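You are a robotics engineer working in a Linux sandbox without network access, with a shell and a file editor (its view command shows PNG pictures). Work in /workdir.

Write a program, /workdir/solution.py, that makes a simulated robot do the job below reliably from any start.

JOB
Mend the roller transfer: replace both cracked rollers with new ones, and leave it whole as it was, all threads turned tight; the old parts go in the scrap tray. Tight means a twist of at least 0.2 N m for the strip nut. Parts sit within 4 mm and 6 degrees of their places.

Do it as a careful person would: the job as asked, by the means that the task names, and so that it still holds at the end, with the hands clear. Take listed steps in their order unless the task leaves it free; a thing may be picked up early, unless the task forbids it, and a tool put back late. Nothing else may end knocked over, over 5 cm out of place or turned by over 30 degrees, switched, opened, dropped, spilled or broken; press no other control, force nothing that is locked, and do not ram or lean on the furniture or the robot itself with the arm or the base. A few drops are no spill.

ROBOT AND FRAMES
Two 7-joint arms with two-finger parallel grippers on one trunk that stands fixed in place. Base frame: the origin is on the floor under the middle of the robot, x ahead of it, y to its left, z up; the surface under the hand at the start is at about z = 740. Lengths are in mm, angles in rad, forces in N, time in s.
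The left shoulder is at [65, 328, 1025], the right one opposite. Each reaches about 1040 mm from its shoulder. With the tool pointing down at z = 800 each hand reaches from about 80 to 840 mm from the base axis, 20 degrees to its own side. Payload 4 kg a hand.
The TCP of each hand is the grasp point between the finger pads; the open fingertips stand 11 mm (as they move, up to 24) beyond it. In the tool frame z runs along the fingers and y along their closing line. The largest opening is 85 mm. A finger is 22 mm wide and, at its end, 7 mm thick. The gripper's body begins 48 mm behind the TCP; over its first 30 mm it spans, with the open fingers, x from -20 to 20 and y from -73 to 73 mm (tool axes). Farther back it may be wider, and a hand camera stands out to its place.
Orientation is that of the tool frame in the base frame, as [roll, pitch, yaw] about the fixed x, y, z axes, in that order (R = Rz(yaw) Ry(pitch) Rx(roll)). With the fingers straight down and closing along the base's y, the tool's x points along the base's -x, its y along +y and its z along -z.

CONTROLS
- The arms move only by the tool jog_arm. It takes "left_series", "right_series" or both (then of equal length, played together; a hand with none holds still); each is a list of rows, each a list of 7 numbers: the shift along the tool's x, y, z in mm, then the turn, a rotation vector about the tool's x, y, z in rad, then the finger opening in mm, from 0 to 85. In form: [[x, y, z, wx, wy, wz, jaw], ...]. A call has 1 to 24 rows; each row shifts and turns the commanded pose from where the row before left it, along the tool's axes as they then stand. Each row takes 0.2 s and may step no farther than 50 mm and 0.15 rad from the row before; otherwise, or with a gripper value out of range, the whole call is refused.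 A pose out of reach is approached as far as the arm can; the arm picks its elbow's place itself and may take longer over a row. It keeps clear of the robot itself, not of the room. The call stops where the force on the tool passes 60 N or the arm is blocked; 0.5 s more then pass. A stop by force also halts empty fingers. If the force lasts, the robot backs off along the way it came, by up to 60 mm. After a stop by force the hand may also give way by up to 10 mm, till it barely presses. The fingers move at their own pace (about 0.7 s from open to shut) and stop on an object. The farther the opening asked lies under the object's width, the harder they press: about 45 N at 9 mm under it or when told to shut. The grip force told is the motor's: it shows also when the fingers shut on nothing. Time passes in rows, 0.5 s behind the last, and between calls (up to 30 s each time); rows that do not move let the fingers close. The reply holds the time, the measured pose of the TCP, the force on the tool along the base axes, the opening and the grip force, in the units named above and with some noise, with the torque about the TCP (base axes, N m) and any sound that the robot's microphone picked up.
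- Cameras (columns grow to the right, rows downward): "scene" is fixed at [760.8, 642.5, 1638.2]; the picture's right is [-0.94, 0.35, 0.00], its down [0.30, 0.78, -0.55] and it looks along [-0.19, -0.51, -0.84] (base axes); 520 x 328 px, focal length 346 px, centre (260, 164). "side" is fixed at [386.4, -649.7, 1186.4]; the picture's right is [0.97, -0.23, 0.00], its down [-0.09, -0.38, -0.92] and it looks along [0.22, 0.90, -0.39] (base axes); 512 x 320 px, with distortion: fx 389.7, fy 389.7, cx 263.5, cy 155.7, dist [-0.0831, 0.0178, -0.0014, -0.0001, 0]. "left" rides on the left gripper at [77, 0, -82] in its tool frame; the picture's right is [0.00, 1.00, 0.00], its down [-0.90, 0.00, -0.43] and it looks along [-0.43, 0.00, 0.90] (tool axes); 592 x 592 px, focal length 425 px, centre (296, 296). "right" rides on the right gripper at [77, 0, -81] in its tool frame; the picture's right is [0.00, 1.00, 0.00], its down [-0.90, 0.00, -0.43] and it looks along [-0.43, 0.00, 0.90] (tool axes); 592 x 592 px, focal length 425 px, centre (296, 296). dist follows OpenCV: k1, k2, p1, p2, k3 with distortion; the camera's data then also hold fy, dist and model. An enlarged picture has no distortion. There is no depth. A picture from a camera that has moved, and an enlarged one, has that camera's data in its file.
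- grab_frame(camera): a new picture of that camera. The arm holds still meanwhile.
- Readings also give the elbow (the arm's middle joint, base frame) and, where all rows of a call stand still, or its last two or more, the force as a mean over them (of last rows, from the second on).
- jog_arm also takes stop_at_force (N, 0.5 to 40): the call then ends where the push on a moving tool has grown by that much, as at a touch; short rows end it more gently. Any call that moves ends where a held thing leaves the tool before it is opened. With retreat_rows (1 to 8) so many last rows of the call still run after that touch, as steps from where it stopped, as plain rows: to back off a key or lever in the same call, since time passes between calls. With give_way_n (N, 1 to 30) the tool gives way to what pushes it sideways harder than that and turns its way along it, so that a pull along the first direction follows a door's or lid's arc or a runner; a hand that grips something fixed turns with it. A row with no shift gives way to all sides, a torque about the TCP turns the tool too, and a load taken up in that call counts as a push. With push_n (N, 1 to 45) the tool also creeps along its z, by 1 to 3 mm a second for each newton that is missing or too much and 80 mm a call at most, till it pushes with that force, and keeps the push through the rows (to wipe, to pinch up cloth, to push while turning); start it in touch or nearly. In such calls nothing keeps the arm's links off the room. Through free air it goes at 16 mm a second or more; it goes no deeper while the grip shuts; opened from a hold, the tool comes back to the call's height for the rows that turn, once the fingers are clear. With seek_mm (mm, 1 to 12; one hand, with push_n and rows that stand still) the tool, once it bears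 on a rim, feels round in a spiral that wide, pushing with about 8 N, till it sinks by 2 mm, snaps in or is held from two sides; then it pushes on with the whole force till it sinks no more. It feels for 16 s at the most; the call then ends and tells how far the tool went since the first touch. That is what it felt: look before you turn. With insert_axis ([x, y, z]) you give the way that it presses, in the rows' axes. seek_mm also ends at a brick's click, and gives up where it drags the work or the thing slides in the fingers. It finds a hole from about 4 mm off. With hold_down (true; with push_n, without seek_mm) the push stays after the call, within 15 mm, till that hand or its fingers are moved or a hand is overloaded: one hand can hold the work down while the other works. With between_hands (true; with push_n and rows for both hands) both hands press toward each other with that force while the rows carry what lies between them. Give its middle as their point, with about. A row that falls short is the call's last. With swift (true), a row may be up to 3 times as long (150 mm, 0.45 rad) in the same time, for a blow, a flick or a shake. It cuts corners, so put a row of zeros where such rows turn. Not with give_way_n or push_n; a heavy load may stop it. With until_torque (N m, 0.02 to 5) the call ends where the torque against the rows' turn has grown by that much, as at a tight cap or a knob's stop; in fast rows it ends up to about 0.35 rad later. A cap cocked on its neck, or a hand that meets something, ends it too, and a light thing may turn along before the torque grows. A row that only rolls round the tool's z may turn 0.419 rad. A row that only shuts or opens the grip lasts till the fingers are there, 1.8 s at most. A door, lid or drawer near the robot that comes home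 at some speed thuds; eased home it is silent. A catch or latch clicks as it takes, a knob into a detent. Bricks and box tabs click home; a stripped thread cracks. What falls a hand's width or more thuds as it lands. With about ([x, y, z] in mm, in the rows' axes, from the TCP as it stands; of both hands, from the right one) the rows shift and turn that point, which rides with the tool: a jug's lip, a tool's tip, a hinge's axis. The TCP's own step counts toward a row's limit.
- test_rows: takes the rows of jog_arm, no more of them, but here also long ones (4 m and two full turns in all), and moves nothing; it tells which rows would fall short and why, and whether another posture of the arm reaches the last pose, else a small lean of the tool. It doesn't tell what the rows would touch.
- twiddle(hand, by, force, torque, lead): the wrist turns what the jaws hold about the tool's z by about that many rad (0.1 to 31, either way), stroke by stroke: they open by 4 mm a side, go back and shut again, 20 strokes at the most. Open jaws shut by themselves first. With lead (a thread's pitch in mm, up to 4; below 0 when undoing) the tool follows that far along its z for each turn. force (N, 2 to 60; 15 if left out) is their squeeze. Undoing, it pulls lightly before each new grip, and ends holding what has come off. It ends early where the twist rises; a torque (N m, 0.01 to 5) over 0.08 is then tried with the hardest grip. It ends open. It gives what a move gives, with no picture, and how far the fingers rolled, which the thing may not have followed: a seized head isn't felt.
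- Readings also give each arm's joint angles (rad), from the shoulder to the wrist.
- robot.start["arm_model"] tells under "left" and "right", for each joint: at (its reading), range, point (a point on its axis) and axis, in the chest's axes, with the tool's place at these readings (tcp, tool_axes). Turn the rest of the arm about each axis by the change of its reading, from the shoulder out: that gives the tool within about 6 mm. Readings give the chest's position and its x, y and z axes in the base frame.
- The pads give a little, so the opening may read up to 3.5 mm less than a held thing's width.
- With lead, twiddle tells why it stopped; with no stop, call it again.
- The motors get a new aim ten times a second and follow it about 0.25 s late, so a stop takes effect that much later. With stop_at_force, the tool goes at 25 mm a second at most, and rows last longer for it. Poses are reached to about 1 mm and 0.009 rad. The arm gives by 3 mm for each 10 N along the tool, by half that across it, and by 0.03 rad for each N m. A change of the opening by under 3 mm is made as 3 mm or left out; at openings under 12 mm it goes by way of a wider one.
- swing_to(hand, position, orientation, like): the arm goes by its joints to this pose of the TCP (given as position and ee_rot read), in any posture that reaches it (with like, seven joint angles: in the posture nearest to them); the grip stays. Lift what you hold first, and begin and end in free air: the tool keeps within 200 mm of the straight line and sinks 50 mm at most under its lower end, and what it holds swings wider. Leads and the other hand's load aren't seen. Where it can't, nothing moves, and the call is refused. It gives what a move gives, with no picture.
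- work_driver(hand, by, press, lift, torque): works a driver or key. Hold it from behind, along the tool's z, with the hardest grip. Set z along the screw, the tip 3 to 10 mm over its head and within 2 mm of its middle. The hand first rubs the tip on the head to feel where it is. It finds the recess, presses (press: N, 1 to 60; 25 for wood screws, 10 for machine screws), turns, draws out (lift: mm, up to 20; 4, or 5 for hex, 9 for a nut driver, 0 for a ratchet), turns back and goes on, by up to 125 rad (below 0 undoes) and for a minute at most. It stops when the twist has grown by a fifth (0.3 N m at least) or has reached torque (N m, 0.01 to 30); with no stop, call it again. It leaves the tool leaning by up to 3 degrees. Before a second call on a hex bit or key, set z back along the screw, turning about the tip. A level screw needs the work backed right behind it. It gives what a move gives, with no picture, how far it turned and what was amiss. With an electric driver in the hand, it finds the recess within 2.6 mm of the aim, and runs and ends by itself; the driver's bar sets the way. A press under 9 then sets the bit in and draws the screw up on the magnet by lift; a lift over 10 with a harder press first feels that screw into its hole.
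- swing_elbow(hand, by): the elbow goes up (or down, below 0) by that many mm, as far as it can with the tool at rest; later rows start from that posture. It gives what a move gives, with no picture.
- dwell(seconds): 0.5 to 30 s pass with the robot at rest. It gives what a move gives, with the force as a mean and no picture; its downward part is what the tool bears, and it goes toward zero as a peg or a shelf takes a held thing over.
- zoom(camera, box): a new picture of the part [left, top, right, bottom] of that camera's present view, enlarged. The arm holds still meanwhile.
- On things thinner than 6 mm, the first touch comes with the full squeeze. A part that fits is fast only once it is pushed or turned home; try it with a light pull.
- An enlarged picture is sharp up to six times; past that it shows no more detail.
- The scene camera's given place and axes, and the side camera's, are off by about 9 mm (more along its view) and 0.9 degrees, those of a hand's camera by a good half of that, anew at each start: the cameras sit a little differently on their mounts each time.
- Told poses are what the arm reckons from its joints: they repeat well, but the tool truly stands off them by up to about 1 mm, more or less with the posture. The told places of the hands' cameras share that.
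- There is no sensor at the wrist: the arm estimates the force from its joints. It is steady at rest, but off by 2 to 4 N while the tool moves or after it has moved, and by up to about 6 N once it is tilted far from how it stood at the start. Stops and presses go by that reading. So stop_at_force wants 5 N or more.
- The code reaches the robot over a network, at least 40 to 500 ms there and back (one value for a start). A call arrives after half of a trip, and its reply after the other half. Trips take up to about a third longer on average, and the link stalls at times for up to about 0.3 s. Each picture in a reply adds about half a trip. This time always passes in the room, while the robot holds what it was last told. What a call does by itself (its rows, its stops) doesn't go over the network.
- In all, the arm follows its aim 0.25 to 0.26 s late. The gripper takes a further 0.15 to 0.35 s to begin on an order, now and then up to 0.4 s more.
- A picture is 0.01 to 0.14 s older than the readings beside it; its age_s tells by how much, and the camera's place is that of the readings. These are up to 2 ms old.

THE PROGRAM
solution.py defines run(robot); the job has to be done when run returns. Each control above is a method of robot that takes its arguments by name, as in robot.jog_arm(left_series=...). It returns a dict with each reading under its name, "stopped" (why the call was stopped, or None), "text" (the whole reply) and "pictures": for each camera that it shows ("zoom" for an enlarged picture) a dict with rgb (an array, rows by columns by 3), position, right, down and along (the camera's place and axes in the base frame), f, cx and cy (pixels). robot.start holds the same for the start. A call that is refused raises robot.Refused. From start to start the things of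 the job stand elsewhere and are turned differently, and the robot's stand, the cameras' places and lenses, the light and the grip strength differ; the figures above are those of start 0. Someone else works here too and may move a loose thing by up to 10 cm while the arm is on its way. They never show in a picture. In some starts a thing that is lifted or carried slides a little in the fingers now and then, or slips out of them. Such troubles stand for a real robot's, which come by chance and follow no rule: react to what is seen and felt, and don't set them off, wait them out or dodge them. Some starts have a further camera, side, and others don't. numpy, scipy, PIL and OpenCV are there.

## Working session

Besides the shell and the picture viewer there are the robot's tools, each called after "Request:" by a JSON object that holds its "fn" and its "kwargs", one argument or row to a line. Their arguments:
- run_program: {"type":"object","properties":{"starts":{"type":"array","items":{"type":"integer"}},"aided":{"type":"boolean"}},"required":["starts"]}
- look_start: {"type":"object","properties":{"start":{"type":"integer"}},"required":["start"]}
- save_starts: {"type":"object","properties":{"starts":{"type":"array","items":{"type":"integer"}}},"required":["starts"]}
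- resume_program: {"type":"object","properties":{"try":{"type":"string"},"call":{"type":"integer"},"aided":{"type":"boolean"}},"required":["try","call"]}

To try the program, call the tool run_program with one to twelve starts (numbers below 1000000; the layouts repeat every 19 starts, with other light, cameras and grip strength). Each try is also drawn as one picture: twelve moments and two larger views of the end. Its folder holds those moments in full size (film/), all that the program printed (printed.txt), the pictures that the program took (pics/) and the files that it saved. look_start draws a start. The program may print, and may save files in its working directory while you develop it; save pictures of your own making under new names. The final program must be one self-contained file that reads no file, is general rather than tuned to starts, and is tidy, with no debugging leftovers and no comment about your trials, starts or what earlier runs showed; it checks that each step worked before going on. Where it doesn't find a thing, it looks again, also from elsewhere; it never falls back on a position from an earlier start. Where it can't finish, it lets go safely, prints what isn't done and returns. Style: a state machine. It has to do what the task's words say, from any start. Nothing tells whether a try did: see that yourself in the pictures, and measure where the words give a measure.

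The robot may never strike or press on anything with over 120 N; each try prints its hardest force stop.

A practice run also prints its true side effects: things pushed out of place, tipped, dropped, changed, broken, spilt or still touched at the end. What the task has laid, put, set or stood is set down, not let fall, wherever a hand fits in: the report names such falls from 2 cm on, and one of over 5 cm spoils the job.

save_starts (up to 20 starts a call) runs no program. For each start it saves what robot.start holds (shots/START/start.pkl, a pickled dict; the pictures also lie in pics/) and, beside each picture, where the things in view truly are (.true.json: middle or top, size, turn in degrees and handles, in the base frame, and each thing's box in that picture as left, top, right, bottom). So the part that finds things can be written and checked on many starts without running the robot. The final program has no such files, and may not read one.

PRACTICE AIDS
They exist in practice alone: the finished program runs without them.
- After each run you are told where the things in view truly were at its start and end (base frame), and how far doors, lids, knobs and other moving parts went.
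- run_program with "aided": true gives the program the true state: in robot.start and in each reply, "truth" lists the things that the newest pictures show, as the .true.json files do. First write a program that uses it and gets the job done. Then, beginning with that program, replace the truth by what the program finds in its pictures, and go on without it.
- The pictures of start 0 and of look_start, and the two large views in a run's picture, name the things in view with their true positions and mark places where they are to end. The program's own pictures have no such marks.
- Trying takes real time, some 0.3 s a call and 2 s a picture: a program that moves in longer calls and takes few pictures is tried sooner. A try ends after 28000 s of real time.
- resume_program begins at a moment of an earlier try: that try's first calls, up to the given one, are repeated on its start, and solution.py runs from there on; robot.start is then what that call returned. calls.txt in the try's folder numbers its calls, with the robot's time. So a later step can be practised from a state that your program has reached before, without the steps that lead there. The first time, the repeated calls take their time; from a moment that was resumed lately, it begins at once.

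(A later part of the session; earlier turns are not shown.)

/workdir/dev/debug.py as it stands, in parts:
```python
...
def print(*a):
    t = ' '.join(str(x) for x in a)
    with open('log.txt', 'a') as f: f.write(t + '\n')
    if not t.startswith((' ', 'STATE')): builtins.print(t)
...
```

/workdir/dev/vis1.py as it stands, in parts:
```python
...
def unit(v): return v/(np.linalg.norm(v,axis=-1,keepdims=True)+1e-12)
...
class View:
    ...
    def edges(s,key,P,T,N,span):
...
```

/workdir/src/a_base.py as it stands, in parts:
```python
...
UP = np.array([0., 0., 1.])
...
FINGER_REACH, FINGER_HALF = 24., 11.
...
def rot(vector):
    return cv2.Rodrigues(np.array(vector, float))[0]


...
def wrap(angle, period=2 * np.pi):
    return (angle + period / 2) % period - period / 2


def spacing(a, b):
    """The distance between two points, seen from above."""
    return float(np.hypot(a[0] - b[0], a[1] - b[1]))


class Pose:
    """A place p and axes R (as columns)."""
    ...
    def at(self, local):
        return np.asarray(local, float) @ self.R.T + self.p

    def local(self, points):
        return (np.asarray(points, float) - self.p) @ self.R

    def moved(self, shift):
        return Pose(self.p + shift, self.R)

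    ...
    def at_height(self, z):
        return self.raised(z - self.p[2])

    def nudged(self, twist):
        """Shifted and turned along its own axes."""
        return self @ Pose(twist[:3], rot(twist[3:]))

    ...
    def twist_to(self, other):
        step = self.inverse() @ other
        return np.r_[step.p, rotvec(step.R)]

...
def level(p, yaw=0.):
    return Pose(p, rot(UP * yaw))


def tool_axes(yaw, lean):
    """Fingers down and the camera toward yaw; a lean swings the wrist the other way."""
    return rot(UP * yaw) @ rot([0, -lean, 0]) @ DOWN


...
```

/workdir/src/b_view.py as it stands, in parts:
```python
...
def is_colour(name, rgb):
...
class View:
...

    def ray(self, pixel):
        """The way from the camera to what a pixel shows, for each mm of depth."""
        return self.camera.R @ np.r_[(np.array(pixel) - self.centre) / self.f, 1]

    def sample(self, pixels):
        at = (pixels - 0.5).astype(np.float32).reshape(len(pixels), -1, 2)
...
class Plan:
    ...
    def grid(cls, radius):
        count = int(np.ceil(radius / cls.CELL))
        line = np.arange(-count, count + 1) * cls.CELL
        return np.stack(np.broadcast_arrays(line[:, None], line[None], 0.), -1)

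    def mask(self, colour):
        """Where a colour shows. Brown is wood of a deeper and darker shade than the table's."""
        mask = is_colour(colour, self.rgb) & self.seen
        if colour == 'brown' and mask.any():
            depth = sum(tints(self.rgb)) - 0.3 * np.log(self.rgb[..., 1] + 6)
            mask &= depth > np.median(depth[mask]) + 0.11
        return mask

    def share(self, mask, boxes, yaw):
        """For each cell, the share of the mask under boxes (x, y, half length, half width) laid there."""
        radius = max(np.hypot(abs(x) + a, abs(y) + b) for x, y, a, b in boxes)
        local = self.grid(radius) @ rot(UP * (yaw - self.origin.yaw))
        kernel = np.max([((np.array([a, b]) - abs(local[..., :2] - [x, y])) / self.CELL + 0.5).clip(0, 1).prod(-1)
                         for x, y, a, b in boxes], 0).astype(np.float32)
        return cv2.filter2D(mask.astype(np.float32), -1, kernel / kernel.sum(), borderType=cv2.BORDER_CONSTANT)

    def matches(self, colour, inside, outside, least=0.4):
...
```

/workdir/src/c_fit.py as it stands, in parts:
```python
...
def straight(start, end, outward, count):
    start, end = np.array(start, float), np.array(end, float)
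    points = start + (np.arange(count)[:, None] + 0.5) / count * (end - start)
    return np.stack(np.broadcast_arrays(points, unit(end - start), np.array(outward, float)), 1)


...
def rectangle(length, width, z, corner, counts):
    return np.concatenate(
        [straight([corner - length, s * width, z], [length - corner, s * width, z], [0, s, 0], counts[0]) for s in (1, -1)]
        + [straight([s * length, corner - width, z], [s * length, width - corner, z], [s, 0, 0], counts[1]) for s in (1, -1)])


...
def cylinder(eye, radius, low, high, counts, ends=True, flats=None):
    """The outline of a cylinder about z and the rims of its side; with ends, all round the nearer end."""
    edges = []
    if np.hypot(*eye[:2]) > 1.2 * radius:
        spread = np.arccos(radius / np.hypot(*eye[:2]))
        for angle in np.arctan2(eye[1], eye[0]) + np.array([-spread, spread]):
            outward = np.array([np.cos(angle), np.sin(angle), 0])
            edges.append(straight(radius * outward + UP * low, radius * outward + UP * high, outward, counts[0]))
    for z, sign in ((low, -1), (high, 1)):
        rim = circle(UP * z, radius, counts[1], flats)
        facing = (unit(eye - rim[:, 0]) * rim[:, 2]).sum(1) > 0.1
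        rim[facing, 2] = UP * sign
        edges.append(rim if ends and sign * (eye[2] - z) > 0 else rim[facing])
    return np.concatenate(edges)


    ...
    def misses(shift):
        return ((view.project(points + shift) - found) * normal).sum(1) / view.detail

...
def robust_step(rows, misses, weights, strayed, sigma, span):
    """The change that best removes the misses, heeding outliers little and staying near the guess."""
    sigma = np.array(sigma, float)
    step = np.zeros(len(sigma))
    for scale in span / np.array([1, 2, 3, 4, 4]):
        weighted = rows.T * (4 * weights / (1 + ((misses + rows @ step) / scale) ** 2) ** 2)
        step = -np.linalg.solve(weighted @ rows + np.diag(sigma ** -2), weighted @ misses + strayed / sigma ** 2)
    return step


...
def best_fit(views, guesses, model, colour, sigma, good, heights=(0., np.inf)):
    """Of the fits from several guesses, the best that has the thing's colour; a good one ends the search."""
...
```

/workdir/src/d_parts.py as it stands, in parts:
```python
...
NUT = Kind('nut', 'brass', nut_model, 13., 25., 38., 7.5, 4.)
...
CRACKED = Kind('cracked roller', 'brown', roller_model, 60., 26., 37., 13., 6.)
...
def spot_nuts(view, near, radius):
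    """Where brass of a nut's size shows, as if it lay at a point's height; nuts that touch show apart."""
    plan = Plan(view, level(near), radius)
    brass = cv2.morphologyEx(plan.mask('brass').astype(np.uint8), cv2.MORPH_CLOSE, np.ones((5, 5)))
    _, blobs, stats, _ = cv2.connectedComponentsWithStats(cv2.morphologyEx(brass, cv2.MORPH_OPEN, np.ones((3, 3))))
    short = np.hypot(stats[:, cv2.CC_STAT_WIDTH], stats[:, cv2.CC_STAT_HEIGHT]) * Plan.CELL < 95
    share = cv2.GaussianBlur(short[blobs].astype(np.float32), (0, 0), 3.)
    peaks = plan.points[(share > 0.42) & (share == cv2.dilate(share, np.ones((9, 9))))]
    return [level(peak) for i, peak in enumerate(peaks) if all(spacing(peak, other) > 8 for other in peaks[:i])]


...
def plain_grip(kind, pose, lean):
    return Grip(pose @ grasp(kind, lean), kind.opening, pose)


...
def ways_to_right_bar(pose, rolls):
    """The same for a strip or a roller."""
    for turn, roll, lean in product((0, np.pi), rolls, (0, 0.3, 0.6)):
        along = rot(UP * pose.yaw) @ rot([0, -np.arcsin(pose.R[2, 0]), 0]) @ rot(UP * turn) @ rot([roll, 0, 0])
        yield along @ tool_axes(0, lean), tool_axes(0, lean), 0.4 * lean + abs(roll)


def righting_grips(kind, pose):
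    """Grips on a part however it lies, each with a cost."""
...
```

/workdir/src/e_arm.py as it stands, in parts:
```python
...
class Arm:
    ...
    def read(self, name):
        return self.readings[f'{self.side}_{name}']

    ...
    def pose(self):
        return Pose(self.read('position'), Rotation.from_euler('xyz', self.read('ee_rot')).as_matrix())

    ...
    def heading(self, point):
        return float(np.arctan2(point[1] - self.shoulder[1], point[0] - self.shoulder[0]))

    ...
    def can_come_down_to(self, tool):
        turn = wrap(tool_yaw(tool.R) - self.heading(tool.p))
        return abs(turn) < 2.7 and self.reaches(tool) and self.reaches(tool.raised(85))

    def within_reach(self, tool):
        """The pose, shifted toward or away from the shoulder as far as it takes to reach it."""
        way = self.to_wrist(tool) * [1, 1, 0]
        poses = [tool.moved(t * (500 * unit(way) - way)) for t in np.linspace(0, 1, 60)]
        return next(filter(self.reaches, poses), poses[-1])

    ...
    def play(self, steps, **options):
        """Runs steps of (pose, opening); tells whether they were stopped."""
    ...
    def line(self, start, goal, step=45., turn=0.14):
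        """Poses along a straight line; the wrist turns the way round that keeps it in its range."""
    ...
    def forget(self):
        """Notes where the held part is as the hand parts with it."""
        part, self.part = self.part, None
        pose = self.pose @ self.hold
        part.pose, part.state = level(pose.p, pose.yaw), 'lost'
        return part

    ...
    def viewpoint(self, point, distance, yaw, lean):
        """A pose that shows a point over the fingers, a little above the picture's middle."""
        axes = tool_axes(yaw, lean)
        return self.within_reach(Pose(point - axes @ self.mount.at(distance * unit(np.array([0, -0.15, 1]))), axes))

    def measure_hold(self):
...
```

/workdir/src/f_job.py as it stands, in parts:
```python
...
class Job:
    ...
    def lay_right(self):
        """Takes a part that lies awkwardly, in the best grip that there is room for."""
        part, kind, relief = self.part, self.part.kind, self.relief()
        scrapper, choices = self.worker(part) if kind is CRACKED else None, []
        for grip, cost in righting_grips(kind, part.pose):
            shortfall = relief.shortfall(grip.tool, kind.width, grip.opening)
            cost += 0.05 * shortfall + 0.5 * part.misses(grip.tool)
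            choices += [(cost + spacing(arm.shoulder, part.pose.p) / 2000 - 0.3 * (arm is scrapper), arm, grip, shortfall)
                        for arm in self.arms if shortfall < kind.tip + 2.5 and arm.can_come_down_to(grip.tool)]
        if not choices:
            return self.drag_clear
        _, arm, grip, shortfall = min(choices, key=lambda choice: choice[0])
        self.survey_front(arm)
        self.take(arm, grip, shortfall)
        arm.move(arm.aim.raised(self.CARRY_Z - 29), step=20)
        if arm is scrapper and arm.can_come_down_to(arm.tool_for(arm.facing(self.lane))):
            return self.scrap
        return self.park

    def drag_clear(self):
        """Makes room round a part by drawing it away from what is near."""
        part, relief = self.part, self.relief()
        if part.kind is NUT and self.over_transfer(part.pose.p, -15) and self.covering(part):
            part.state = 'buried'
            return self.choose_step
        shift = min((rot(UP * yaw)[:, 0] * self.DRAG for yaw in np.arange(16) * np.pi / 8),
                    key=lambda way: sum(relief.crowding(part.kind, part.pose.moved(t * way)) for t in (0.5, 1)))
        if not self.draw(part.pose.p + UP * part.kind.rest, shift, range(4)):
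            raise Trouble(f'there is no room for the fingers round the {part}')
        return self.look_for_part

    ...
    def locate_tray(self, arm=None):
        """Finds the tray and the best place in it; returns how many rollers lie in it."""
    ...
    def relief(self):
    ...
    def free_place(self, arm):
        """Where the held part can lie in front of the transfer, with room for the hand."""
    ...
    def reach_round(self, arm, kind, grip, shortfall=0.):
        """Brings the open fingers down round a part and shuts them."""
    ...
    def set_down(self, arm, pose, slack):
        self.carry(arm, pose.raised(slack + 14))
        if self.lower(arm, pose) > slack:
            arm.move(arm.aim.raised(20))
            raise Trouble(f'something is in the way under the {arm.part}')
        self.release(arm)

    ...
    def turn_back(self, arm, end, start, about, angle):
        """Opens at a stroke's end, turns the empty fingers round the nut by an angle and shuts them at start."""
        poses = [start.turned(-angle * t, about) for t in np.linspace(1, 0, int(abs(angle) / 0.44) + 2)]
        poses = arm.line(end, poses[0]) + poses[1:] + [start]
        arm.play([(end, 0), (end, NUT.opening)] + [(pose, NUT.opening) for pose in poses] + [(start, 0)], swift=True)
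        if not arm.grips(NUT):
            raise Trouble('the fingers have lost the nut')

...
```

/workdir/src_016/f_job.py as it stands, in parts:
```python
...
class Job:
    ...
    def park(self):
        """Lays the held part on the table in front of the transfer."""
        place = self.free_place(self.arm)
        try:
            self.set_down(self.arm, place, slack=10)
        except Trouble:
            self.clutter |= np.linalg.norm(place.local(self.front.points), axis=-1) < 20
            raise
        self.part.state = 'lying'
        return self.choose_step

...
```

```bash
cd /workdir && awk 'length > 112 {print FILENAME": "FNR": "length": "$0}' src/*.py | cut -c1-190; cat src/*.py > /tmp/all.py; python3 -m pyflakes /tmp/all.py; python3 - <<'EOF'
import ast,re
src=open('/tmp/all.py').read(); t=ast.parse(src)
names=[n.name for n in ast.walk(t) if isinstance(n,(ast.FunctionDef,ast.ClassDef))]
names+=[x.id for n in t.body if isinstance(n,ast.Assign) for tt in n.targets for x in ast.walk(tt) if isinstance(x,ast.Name)]
print([n for n in names if len(re.findall(r'\b'+n+r'\b',src))<2])
EOF
```

```text
src/b_view.py: 136: 114:         kernel = np.max([((np.array([a, b]) - abs(local[..., :2] - [x, y])) / self.CELL + 0.5).clip(0, 1).prod(-1)
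src/b_view.py: 146: 113:         scores = np.array([self.share(mask, inside, yaw) - 0.6 * self.share(mask, outside, yaw) for yaw in yaws])
src/c_fit.py: 24: 123:         [straight([corner - length, s * width, z], [length - corner, s * width, z], [0, s, 0], counts[0]) for s in (1, -1)]
src/c_fit.py: 25: 126:         + [straight([s * length, corner - width, z], [s * length, width - corner, z], [s, 0, 0], counts[1]) for s in (1, -1)])
src/c_fit.py: 41: 113:             edges.append(straight(radius * outward + UP * low, radius * outward + UP * high, outward, counts[0]))
src/c_fit.py: 117: 113:         step = -np.linalg.solve(weighted @ rows + np.diag(sigma ** -2), weighted @ misses + strayed / sigma ** 2)
src/d_parts.py: 40: 114:         return sum(np.linalg.norm(bad.twist_to(tool) / [8, 8, 8, 0.25, 0.25, 0.25]) < 1 for bad in self.bad_grips)
src/d_parts.py: 53: 115:     _, blobs, stats, _ = cv2.connectedComponentsWithStats(cv2.morphologyEx(brass, cv2.MORPH_OPEN, np.ones((3, 3))))
src/d_parts.py: 75: 118:     return best_fit(views, guesses, nut_model, NUT.colour, [5, 5, 15, 0.3, 0.3, 0.3], 0.96, (table + 4.5, table + 95))
src/d_parts.py: 86: 114:         tipped = best_fit(views, [found.pose] + guesses[:2], tipped_strip_model, kind.colour, sigma, 0.93, bounds)
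src/d_parts.py: 145: 114:     return next((name for name in ('white', 'wood') if len(rgb) > 20 and is_colour(name, rgb).mean() > 0.5), None)
src/d_parts.py: 201: 114:     fingers = [(x, side * y, FINGER_REACH - behind) for behind, out, across in FINGER_SECTIONS for side in (1, -1)
src/e_arm.py: 151: 113:         for goal in (self.aim.at_height(clear), self.aim.at_height(height).moved(0.4 * (450 * unit(way) - way))):
src/e_arm.py: 235: 116:         return self.within_reach(Pose(point - axes @ self.mount.at(distance * unit(np.array([0, -0.15, 1]))), axes))
src/e_arm.py: 241: 115:         shifts = [(x, 0, z, 0, pitch, 0) for pitch in (0, 0.15, -0.15) for x in (0, 4, -4, 9, -9) for z in (0, -4)]
src/f_job.py: 35: 115:         self.front, self.clutter = None, None   # a plan of the table in front of the transfer, and what lies there
src/f_job.py: 152: 114:         if part.kind is CRACKED and self.locate_tray() > sum(other.state == 'scrapped' for other in self.cracked):
src/f_job.py: 256: 122:             choices += [(cost + spacing(arm.shoulder, part.pose.p) / 2000 - 0.3 * (arm is scrapper), arm, grip, shortfall)
src/f_job.py: 294: 115:         """Lays the held part in front of the transfer. One that touches early everywhere hangs low in the grip."""
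src/f_job.py: 522: 117:         """Measures a part from above and from one side, near where it is thought to lie; None if it is not there."""
src/f_job.py: 586: 121:         return any(part.state == 'seated' and abs(part.pose.local(nut.pose.p)[1]) < 50 and part.pose.p[2] > nut.pose.p[2]
src/f_job.py: 631: 116:             costs = (np.linalg.norm(self.front.points - wanted, axis=-1) + 20 * abs(wrap(yaw - arm.heading(wanted)))
src/f_job.py: 669: 114:         """Presses the shut fingertips on a point of the part and draws it along; tells whether there was room."""
src/f_job.py: 676: 114:                 choices += [(shortfall + 3 * abs(lean) + turn % 2 + spacing(arm.shoulder, point) / 500, arm, tool)
src/f_job.py: 687: 115:         arm.play([(pose, 0) for pose in [pressed] + arm.line(pressed, pressed.moved(shift), 3.)], stop_at_force=20)
src/f_job.py: 729: 113:         """Opens at a stroke's end, turns the empty fingers round the nut by an angle and shuts them at start."""
src/f_job.py: 732: 117:         arm.play([(end, 0), (end, NUT.opening)] + [(pose, NUT.opening) for pose in poses] + [(start, 0)], swift=True)
['__matmul__', 'ray', '__str__']
python3.13: No module named pyflakes
```

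```bash
cd /workdir && python3 - <<'EOF'
def sub(path, old, new):
    s=open(path).read(); assert s.count(old)==1,(path,old,s.count(old)); open(path,'w').write(s.replace(old,new))
B='src/b_view.py'; C='src/c_fit.py'; E='src/e_arm.py'; F='src/f_job.py'; D='src/d_parts.py'
sub(B,"""    def ray(self, pixel):
        \"\"\"The way from the camera to what a pixel shows, for each mm of depth.\"\"\"
        return self.camera.R @ np.r_[(np.array(pixel) - self.centre) / self.f, 1]

""","")
sub(B,"""        local = self.grid(radius) @ rot(UP * (yaw - self.origin.yaw))
        kernel = np.max([((np.array([a, b]) - abs(local[..., :2] - [x, y])) / self.CELL + 0.5).clip(0, 1).prod(-1)
                         for x, y, a, b in boxes], 0).astype(np.float32)
        return cv2.filter2D(mask.astype(np.float32), -1, kernel / kernel.sum(), borderType=cv2.BORDER_CONSTANT)
""","""        local = (self.grid(radius) @ rot(UP * (yaw - self.origin.yaw)))[..., :2]
        kernel = np.max([(([a, b] - abs(local - [x, y])) / self.CELL + 0.5).clip(0, 1).prod(-1)
                         for x, y, a, b in boxes], 0).astype(np.float32)
        kernel /= kernel.sum()
        return cv2.filter2D(mask.astype(np.float32), -1, kernel, borderType=cv2.BORDER_CONSTANT)
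""")
sub(B,"""        scores = np.array([self.share(mask, inside, yaw) - 0.6 * self.share(mask, outside, yaw) for yaw in yaws])
        best, turn = scores.max(0), scores.argmax(0)
""","""        scores = [self.share(mask, inside, yaw) - 0.6 * self.share(mask, outside, yaw) for yaw in yaws]
        best, turn = np.max(scores, 0), np.argmax(scores, 0)
""")
sub(C,"""    return np.concatenate(
        [straight([corner - length, s * width, z], [length - corner, s * width, z], [0, s, 0], counts[0]) for s in (1, -1)]
        + [straight([s * length, corner - width, z], [s * length, width - corner, z], [s, 0, 0], counts[1]) for s in (1, -1)])
""","""    x, y = length - corner, width - corner
    sides = [straight([-x, s * width, z], [x, s * width, z], [0, s, 0], counts[0]) for s in (1, -1)]
    ends = [straight([s * length, -y, z], [s * length, y, z], [s, 0, 0], counts[1]) for s in (1, -1)]
    return np.concatenate(sides + ends)
""")
sub(C,"""            outward = np.array([np.cos(angle), np.sin(angle), 0])
            edges.append(straight(radius * outward + UP * low, radius * outward + UP * high, outward, counts[0]))
""","""            out = np.array([np.cos(angle), np.sin(angle), 0])
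            edges.append(straight(radius * out + UP * low, radius * out + UP * high, out, counts[0]))
""")
sub(C,"""    sigma = np.array(sigma, float)
    step = np.zeros(len(sigma))
""","""    pull = np.array(sigma, float) ** -2
    step = np.zeros(len(sigma))
""")
sub(C,"""weighted @ rows + np.diag(sigma ** -2), weighted @ misses + strayed / sigma ** 2)""","""weighted @ rows + np.diag(pull), weighted @ misses + pull * strayed)""")
sub(D,"""        return sum(np.linalg.norm(bad.twist_to(tool) / [8, 8, 8, 0.25, 0.25, 0.25]) < 1 for bad in self.bad_grips)
""","""        alike = [8, 8, 8, 0.25, 0.25, 0.25]
        return sum(np.linalg.norm(bad.twist_to(tool) / alike) < 1 for bad in self.bad_grips)
""")
sub(D,"""    _, blobs, stats, _ = cv2.connectedComponentsWithStats(cv2.morphologyEx(brass, cv2.MORPH_OPEN, np.ones((3, 3))))
""","""    brass = cv2.morphologyEx(brass, cv2.MORPH_OPEN, np.ones((3, 3)))
    _, blobs, stats, _ = cv2.connectedComponentsWithStats(brass)
""")
sub(D,"""    return [level(peak) for i, peak in enumerate(peaks) if all(spacing(peak, other) > 8 for other in peaks[:i])]
""","""    return [level(peak) for i, peak in enumerate(peaks) if all(spacing(peak, p) > 8 for p in peaks[:i])]
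""")
sub(D,"""    return best_fit(views, guesses, nut_model, NUT.colour, [5, 5, 15, 0.3, 0.3, 0.3], 0.96, (table + 4.5, table + 95))
""","""    sigma, bounds = [5, 5, 15, 0.3, 0.3, 0.3], (table + 4.5, table + 95)
    return best_fit(views, guesses, NUT.model, NUT.colour, sigma, 0.96, bounds)
""")
sub(D,"""        tipped = best_fit(views, [found.pose] + guesses[:2], tipped_strip_model, kind.colour, sigma, 0.93, bounds)
""","""        guesses = [found.pose] + guesses[:2]
        tipped = best_fit(views, guesses, tipped_strip_model, kind.colour, sigma, 0.93, bounds)
""")
sub(D,"""    return next((name for name in ('white', 'wood') if len(rgb) > 20 and is_colour(name, rgb).mean() > 0.5), None)
""","""    if len(rgb) <= 20:
        return None
    return next((name for name in ('white', 'wood') if is_colour(name, rgb).mean() > 0.5), None)
""")
sub(D,"""    fingers = [(x, side * y, FINGER_REACH - behind) for behind, out, across in FINGER_SECTIONS for side in (1, -1)
               for x""","""    fingers = [(x, side * y, FINGER_REACH - behind)
               for behind, out, across in FINGER_SECTIONS for side in (1, -1)
               for x""")
sub(E,"""        for goal in (self.aim.at_height(clear), self.aim.at_height(height).moved(0.4 * (450 * unit(way) - way))):
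""","""        inward = 0.4 * (450 * unit(way) - way)
        for goal in (self.aim.at_height(clear), self.aim.at_height(height).moved(inward)):
""")
sub(E,"""        axes = tool_axes(yaw, lean)
        return self.within_reach(Pose(point - axes @ self.mount.at(distance * unit(np.array([0, -0.15, 1]))), axes))
""","""        axes, sight = tool_axes(yaw, lean), distance * unit(np.array([0, -0.15, 1]))
        return self.within_reach(Pose(point - axes @ self.mount.at(sight), axes))
""")
sub(E,"""        shifts = [(x, 0, z, 0, pitch, 0) for pitch in (0, 0.15, -0.15) for x in (0, 4, -4, 9, -9) for z in (0, -4)]
        guesses = [expected.nudged(shift) for shift in shifts]
""","""        guesses = [expected.nudged([x, 0, z, 0, pitch, 0])
                   for pitch, x, z in product((0, 0.15, -0.15), (0, 4, -4, 9, -9), (0, -4))]
""")
sub(F,"""        self.front, self.clutter = None, None   # a plan of the table in front of the transfer, and what lies there
""","""        self.front, self.clutter = None, None   # a plan of the table before the transfer, and what lies there
""")
sub(F,"""        part = self.part
        if part.kind is CRACKED and self.locate_tray() > sum(other.state == 'scrapped' for other in self.cracked):
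""","""        part, scrapped = self.part, sum(other.state == 'scrapped' for other in self.cracked)
        if part.kind is CRACKED and self.locate_tray() > scrapped:
""")
sub(F,"""        for grip, cost in righting_grips(kind, part.pose):
            shortfall = relief.shortfall(grip.tool, kind.width, grip.opening)
            cost += 0.05 * shortfall + 0.5 * part.misses(grip.tool)
            choices += [(cost + spacing(arm.shoulder, part.pose.p) / 2000 - 0.3 * (arm is scrapper), arm, grip, shortfall)
                        for arm in self.arms if shortfall < kind.tip + 2.5 and arm.can_come_down_to(grip.tool)]
""","""        effort = {arm: spacing(arm.shoulder, part.pose.p) / 2000 - 0.3 * (arm is scrapper) for arm in self.arms}
        for grip, cost in righting_grips(kind, part.pose):
            shortfall = relief.shortfall(grip.tool, kind.width, grip.opening)
            cost += 0.05 * shortfall + 0.5 * part.misses(grip.tool)
            if shortfall < kind.tip + 2.5:
                choices += [(cost + effort[arm], arm, grip, shortfall)
                            for arm in self.arms if arm.can_come_down_to(grip.tool)]
""")
sub(F,"""        \"\"\"Lays the held part in front of the transfer. One that touches early everywhere hangs low in the grip.\"\"\"
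        place = self.free_place(self.arm)
        try:
            self.set_down(self.arm, place, slack=10 + 10 * min(self.failures[self.park, self.part], 3))
""","""        \"\"\"Lays the held part on the table in front of the transfer.\"\"\"
        place = self.free_place(self.arm)
        # A part that touches down early in one place after another hangs lower in the fingers than thought.
        slack = 10 + 10 * min(self.failures[self.park, self.part], 3)
        try:
            self.set_down(self.arm, place, slack)
""")
sub(F,"""\"\"\"Measures a part from above and from one side, near where it is thought to lie; None if it is not there.\"\"\"""",
"""\"\"\"Measures a part from above and from one side, near a guess; None if it is not there.\"\"\"""")
sub(F,"""        return any(part.state == 'seated' and abs(part.pose.local(nut.pose.p)[1]) < 50 and part.pose.p[2] > nut.pose.p[2]
                   for part in self.cracked + self.rollers)
""","""        places = [part.pose.local(nut.pose.p) for part in self.cracked + self.rollers if part.state == 'seated']
        return any(abs(y) < 50 and z < 0 for _, y, z in places)
""")
sub(F,"""            costs = (np.linalg.norm(self.front.points - wanted, axis=-1) + 20 * abs(wrap(yaw - arm.heading(wanted)))
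                     + 2e4""","""            costs = (np.linalg.norm(self.front.points - wanted, axis=-1)
                     + 20 * abs(wrap(yaw - arm.heading(wanted)))
                     + 2e4""")
sub(F,"""\"\"\"Presses the shut fingertips on a point of the part and draws it along; tells whether there was room.\"\"\"""",
"""\"\"\"Draws the part along with the shut fingertips on a point of it; tells whether there was room.\"\"\"""")
sub(F,"""                choices += [(shortfall + 3 * abs(lean) + turn % 2 + spacing(arm.shoulder, point) / 500, arm, tool)
""","""                cost = shortfall + 3 * abs(lean) + turn % 2
                choices += [(cost + spacing(arm.shoulder, point) / 500, arm, tool)
""")
sub(F,"""        arm.play([(pose, 0) for pose in [pressed] + arm.line(pressed, pressed.moved(shift), 3.)], stop_at_force=20)
""","""        poses = [pressed] + arm.line(pressed, pressed.moved(shift), 3.)
        arm.play([(pose, 0) for pose in poses], stop_at_force=20)
""")
sub(F,"""\"\"\"Opens at a stroke's end, turns the empty fingers round the nut by an angle and shuts them at start.\"\"\"""",
"""\"\"\"Opens at a stroke's end, turns the fingers round the nut by an angle and shuts them at start.\"\"\"""")
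sub(F,"""        poses = arm.line(end, poses[0]) + poses[1:] + [start]
        arm.play([(end, 0), (end, NUT.opening)] + [(pose, NUT.opening) for pose in poses] + [(start, 0)], swift=True)
""","""        poses = [end] + arm.line(end, poses[0]) + poses[1:] + [start]
        arm.play([(end, 0)] + [(pose, NUT.opening) for pose in poses] + [(start, 0)], swift=True)
""")
EOF
awk 'length > 110 {print FILENAME": "FNR": "length": "$0}' src/*.py | cut -c1-190; ./build.sh debug
```

```text
src/d_parts.py: 186: 111:         along = rot(UP * pose.yaw) @ rot([0, -np.arcsin(pose.R[2, 0]), 0]) @ rot(UP * turn) @ rot([roll, 0, 0])
src/d_parts.py: 206: 111:     """Points on the underside of a hand whose fingers close from an opening to a width, in the tool's axes."""
src/f_job.py: 13: 112: # From how far over its seat a part is lowered, how high it may stay, and the offsets to try if it stays higher.
src/f_job.py: 182: 111:         grip = plain_grip(NUT, level(seat.p, arm.heading(seat.p) - stroke / 2).at_height(part.pose.p[2]), lean)
src/f_job.py: 253: 112:         effort = {arm: spacing(arm.shoulder, part.pose.p) / 2000 - 0.3 * (arm is scrapper) for arm in self.arms}
src/f_job.py: 277: 112:                     key=lambda way: sum(relief.crowding(part.kind, part.pose.moved(t * way)) for t in (0.5, 1)))
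src/f_job.py: 571: 112:         return [part for part in self.parts if part is not self.part and part.state not in ('lost', 'scrapped')]
src/f_job.py: 590: 112:         places = [part.pose.local(nut.pose.p) for part in self.cracked + self.rollers if part.state == 'seated']
1801 solution.py
```

```bash
cd /workdir && python3 - <<'EOF'
def sub(path, old, new):
    s=open(path).read(); assert s.count(old)==1,(path,old,s.count(old)); open(path,'w').write(s.replace(old,new))
F='src/f_job.py'; D='src/d_parts.py'
sub(D,"""    for turn, roll, lean in product((0, np.pi), rolls, (0, 0.3, 0.6)):
        along = rot(UP * pose.yaw) @ rot([0, -np.arcsin(pose.R[2, 0]), 0]) @ rot(UP * turn) @ rot([roll, 0, 0])
        yield along @ tool_axes(0, lean), tool_axes(0, lean), 0.4 * lean + abs(roll)
""","""    along = rot(UP * pose.yaw) @ rot([0, -np.arcsin(pose.R[2, 0]), 0])
    for turn, roll, lean in product((0, np.pi), rolls, (0, 0.3, 0.6)):
        end = tool_axes(0, lean)
        yield along @ rot(UP * turn) @ rot([roll, 0, 0]) @ end, end, 0.4 * lean + abs(roll)
""")
sub(D,"Points on the underside of a hand whose fingers close from an opening to a width, in the tool's axes.","Points under a hand whose fingers close from an opening to a width, in the tool's axes.")
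sub(F,"# From how far over its seat a part is lowered, how high it may stay, and the offsets to try if it stays higher.","# From how far over its seat a part is lowered, how high it may stay, and the offsets to try.")
sub(F,"""        grip = plain_grip(NUT, level(seat.p, arm.heading(seat.p) - stroke / 2).at_height(part.pose.p[2]), lean)
        self.reach_round(arm, NUT, grip)
""","""        start = level(seat.p, arm.heading(seat.p) - stroke / 2).at_height(part.pose.p[2])
        self.reach_round(arm, NUT, plain_grip(NUT, start, lean))
""")
sub(F,"""        effort = {arm: spacing(arm.shoulder, part.pose.p) / 2000 - 0.3 * (arm is scrapper) for arm in self.arms}
""","""        effort = {arm: spacing(arm.shoulder, part.pose.p) / 2000 - 0.3 * (arm is scrapper)
                  for arm in self.arms}
""")
sub(F,"""        shift = min((rot(UP * yaw)[:, 0] * self.DRAG for yaw in np.arange(16) * np.pi / 8),
                    key=lambda way: sum(relief.crowding(part.kind, part.pose.moved(t * way)) for t in (0.5, 1)))
""","""        ways = [rot(UP * yaw)[:, 0] * self.DRAG for yaw in np.arange(16) * np.pi / 8]
        crowding = [sum(relief.crowding(part.kind, part.pose.moved(t * way)) for t in (0.5, 1)) for way in ways]
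        shift = ways[np.argmin(crowding)]
""".replace("""        crowding = [sum(relief.crowding(part.kind, part.pose.moved(t * way)) for t in (0.5, 1)) for way in ways]
        shift = ways[np.argmin(crowding)]
""","""        crowding = [[relief.crowding(part.kind, part.pose.moved(t * way)) for way in ways] for t in (0.5, 1)]
        shift = ways[np.argmin(np.sum(crowding, 0))]
"""))
sub(F,"""        return [part for part in self.parts if part is not self.part and part.state not in ('lost', 'scrapped')]
""","""        others = [part for part in self.parts if part is not self.part]
        return [part for part in others if part.state not in ('lost', 'scrapped')]
""")
sub(F,"""        places = [part.pose.local(nut.pose.p) for part in self.cracked + self.rollers if part.state == 'seated']
        return any(abs(y) < 50 and z < 0 for _, y, z in places)
""","""        seated = [part for part in self.cracked + self.rollers if part.state == 'seated']
        return any(abs(y) < 50 and z < 0 for _, y, z in (part.pose.local(nut.pose.p) for part in seated))
""")
EOF
awk 'length > 110 {print FILENAME": "FNR": "length": "$0}' src/*.py | cut -c1-190; ./build.sh debug
```

```text
1805 solution.py
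```

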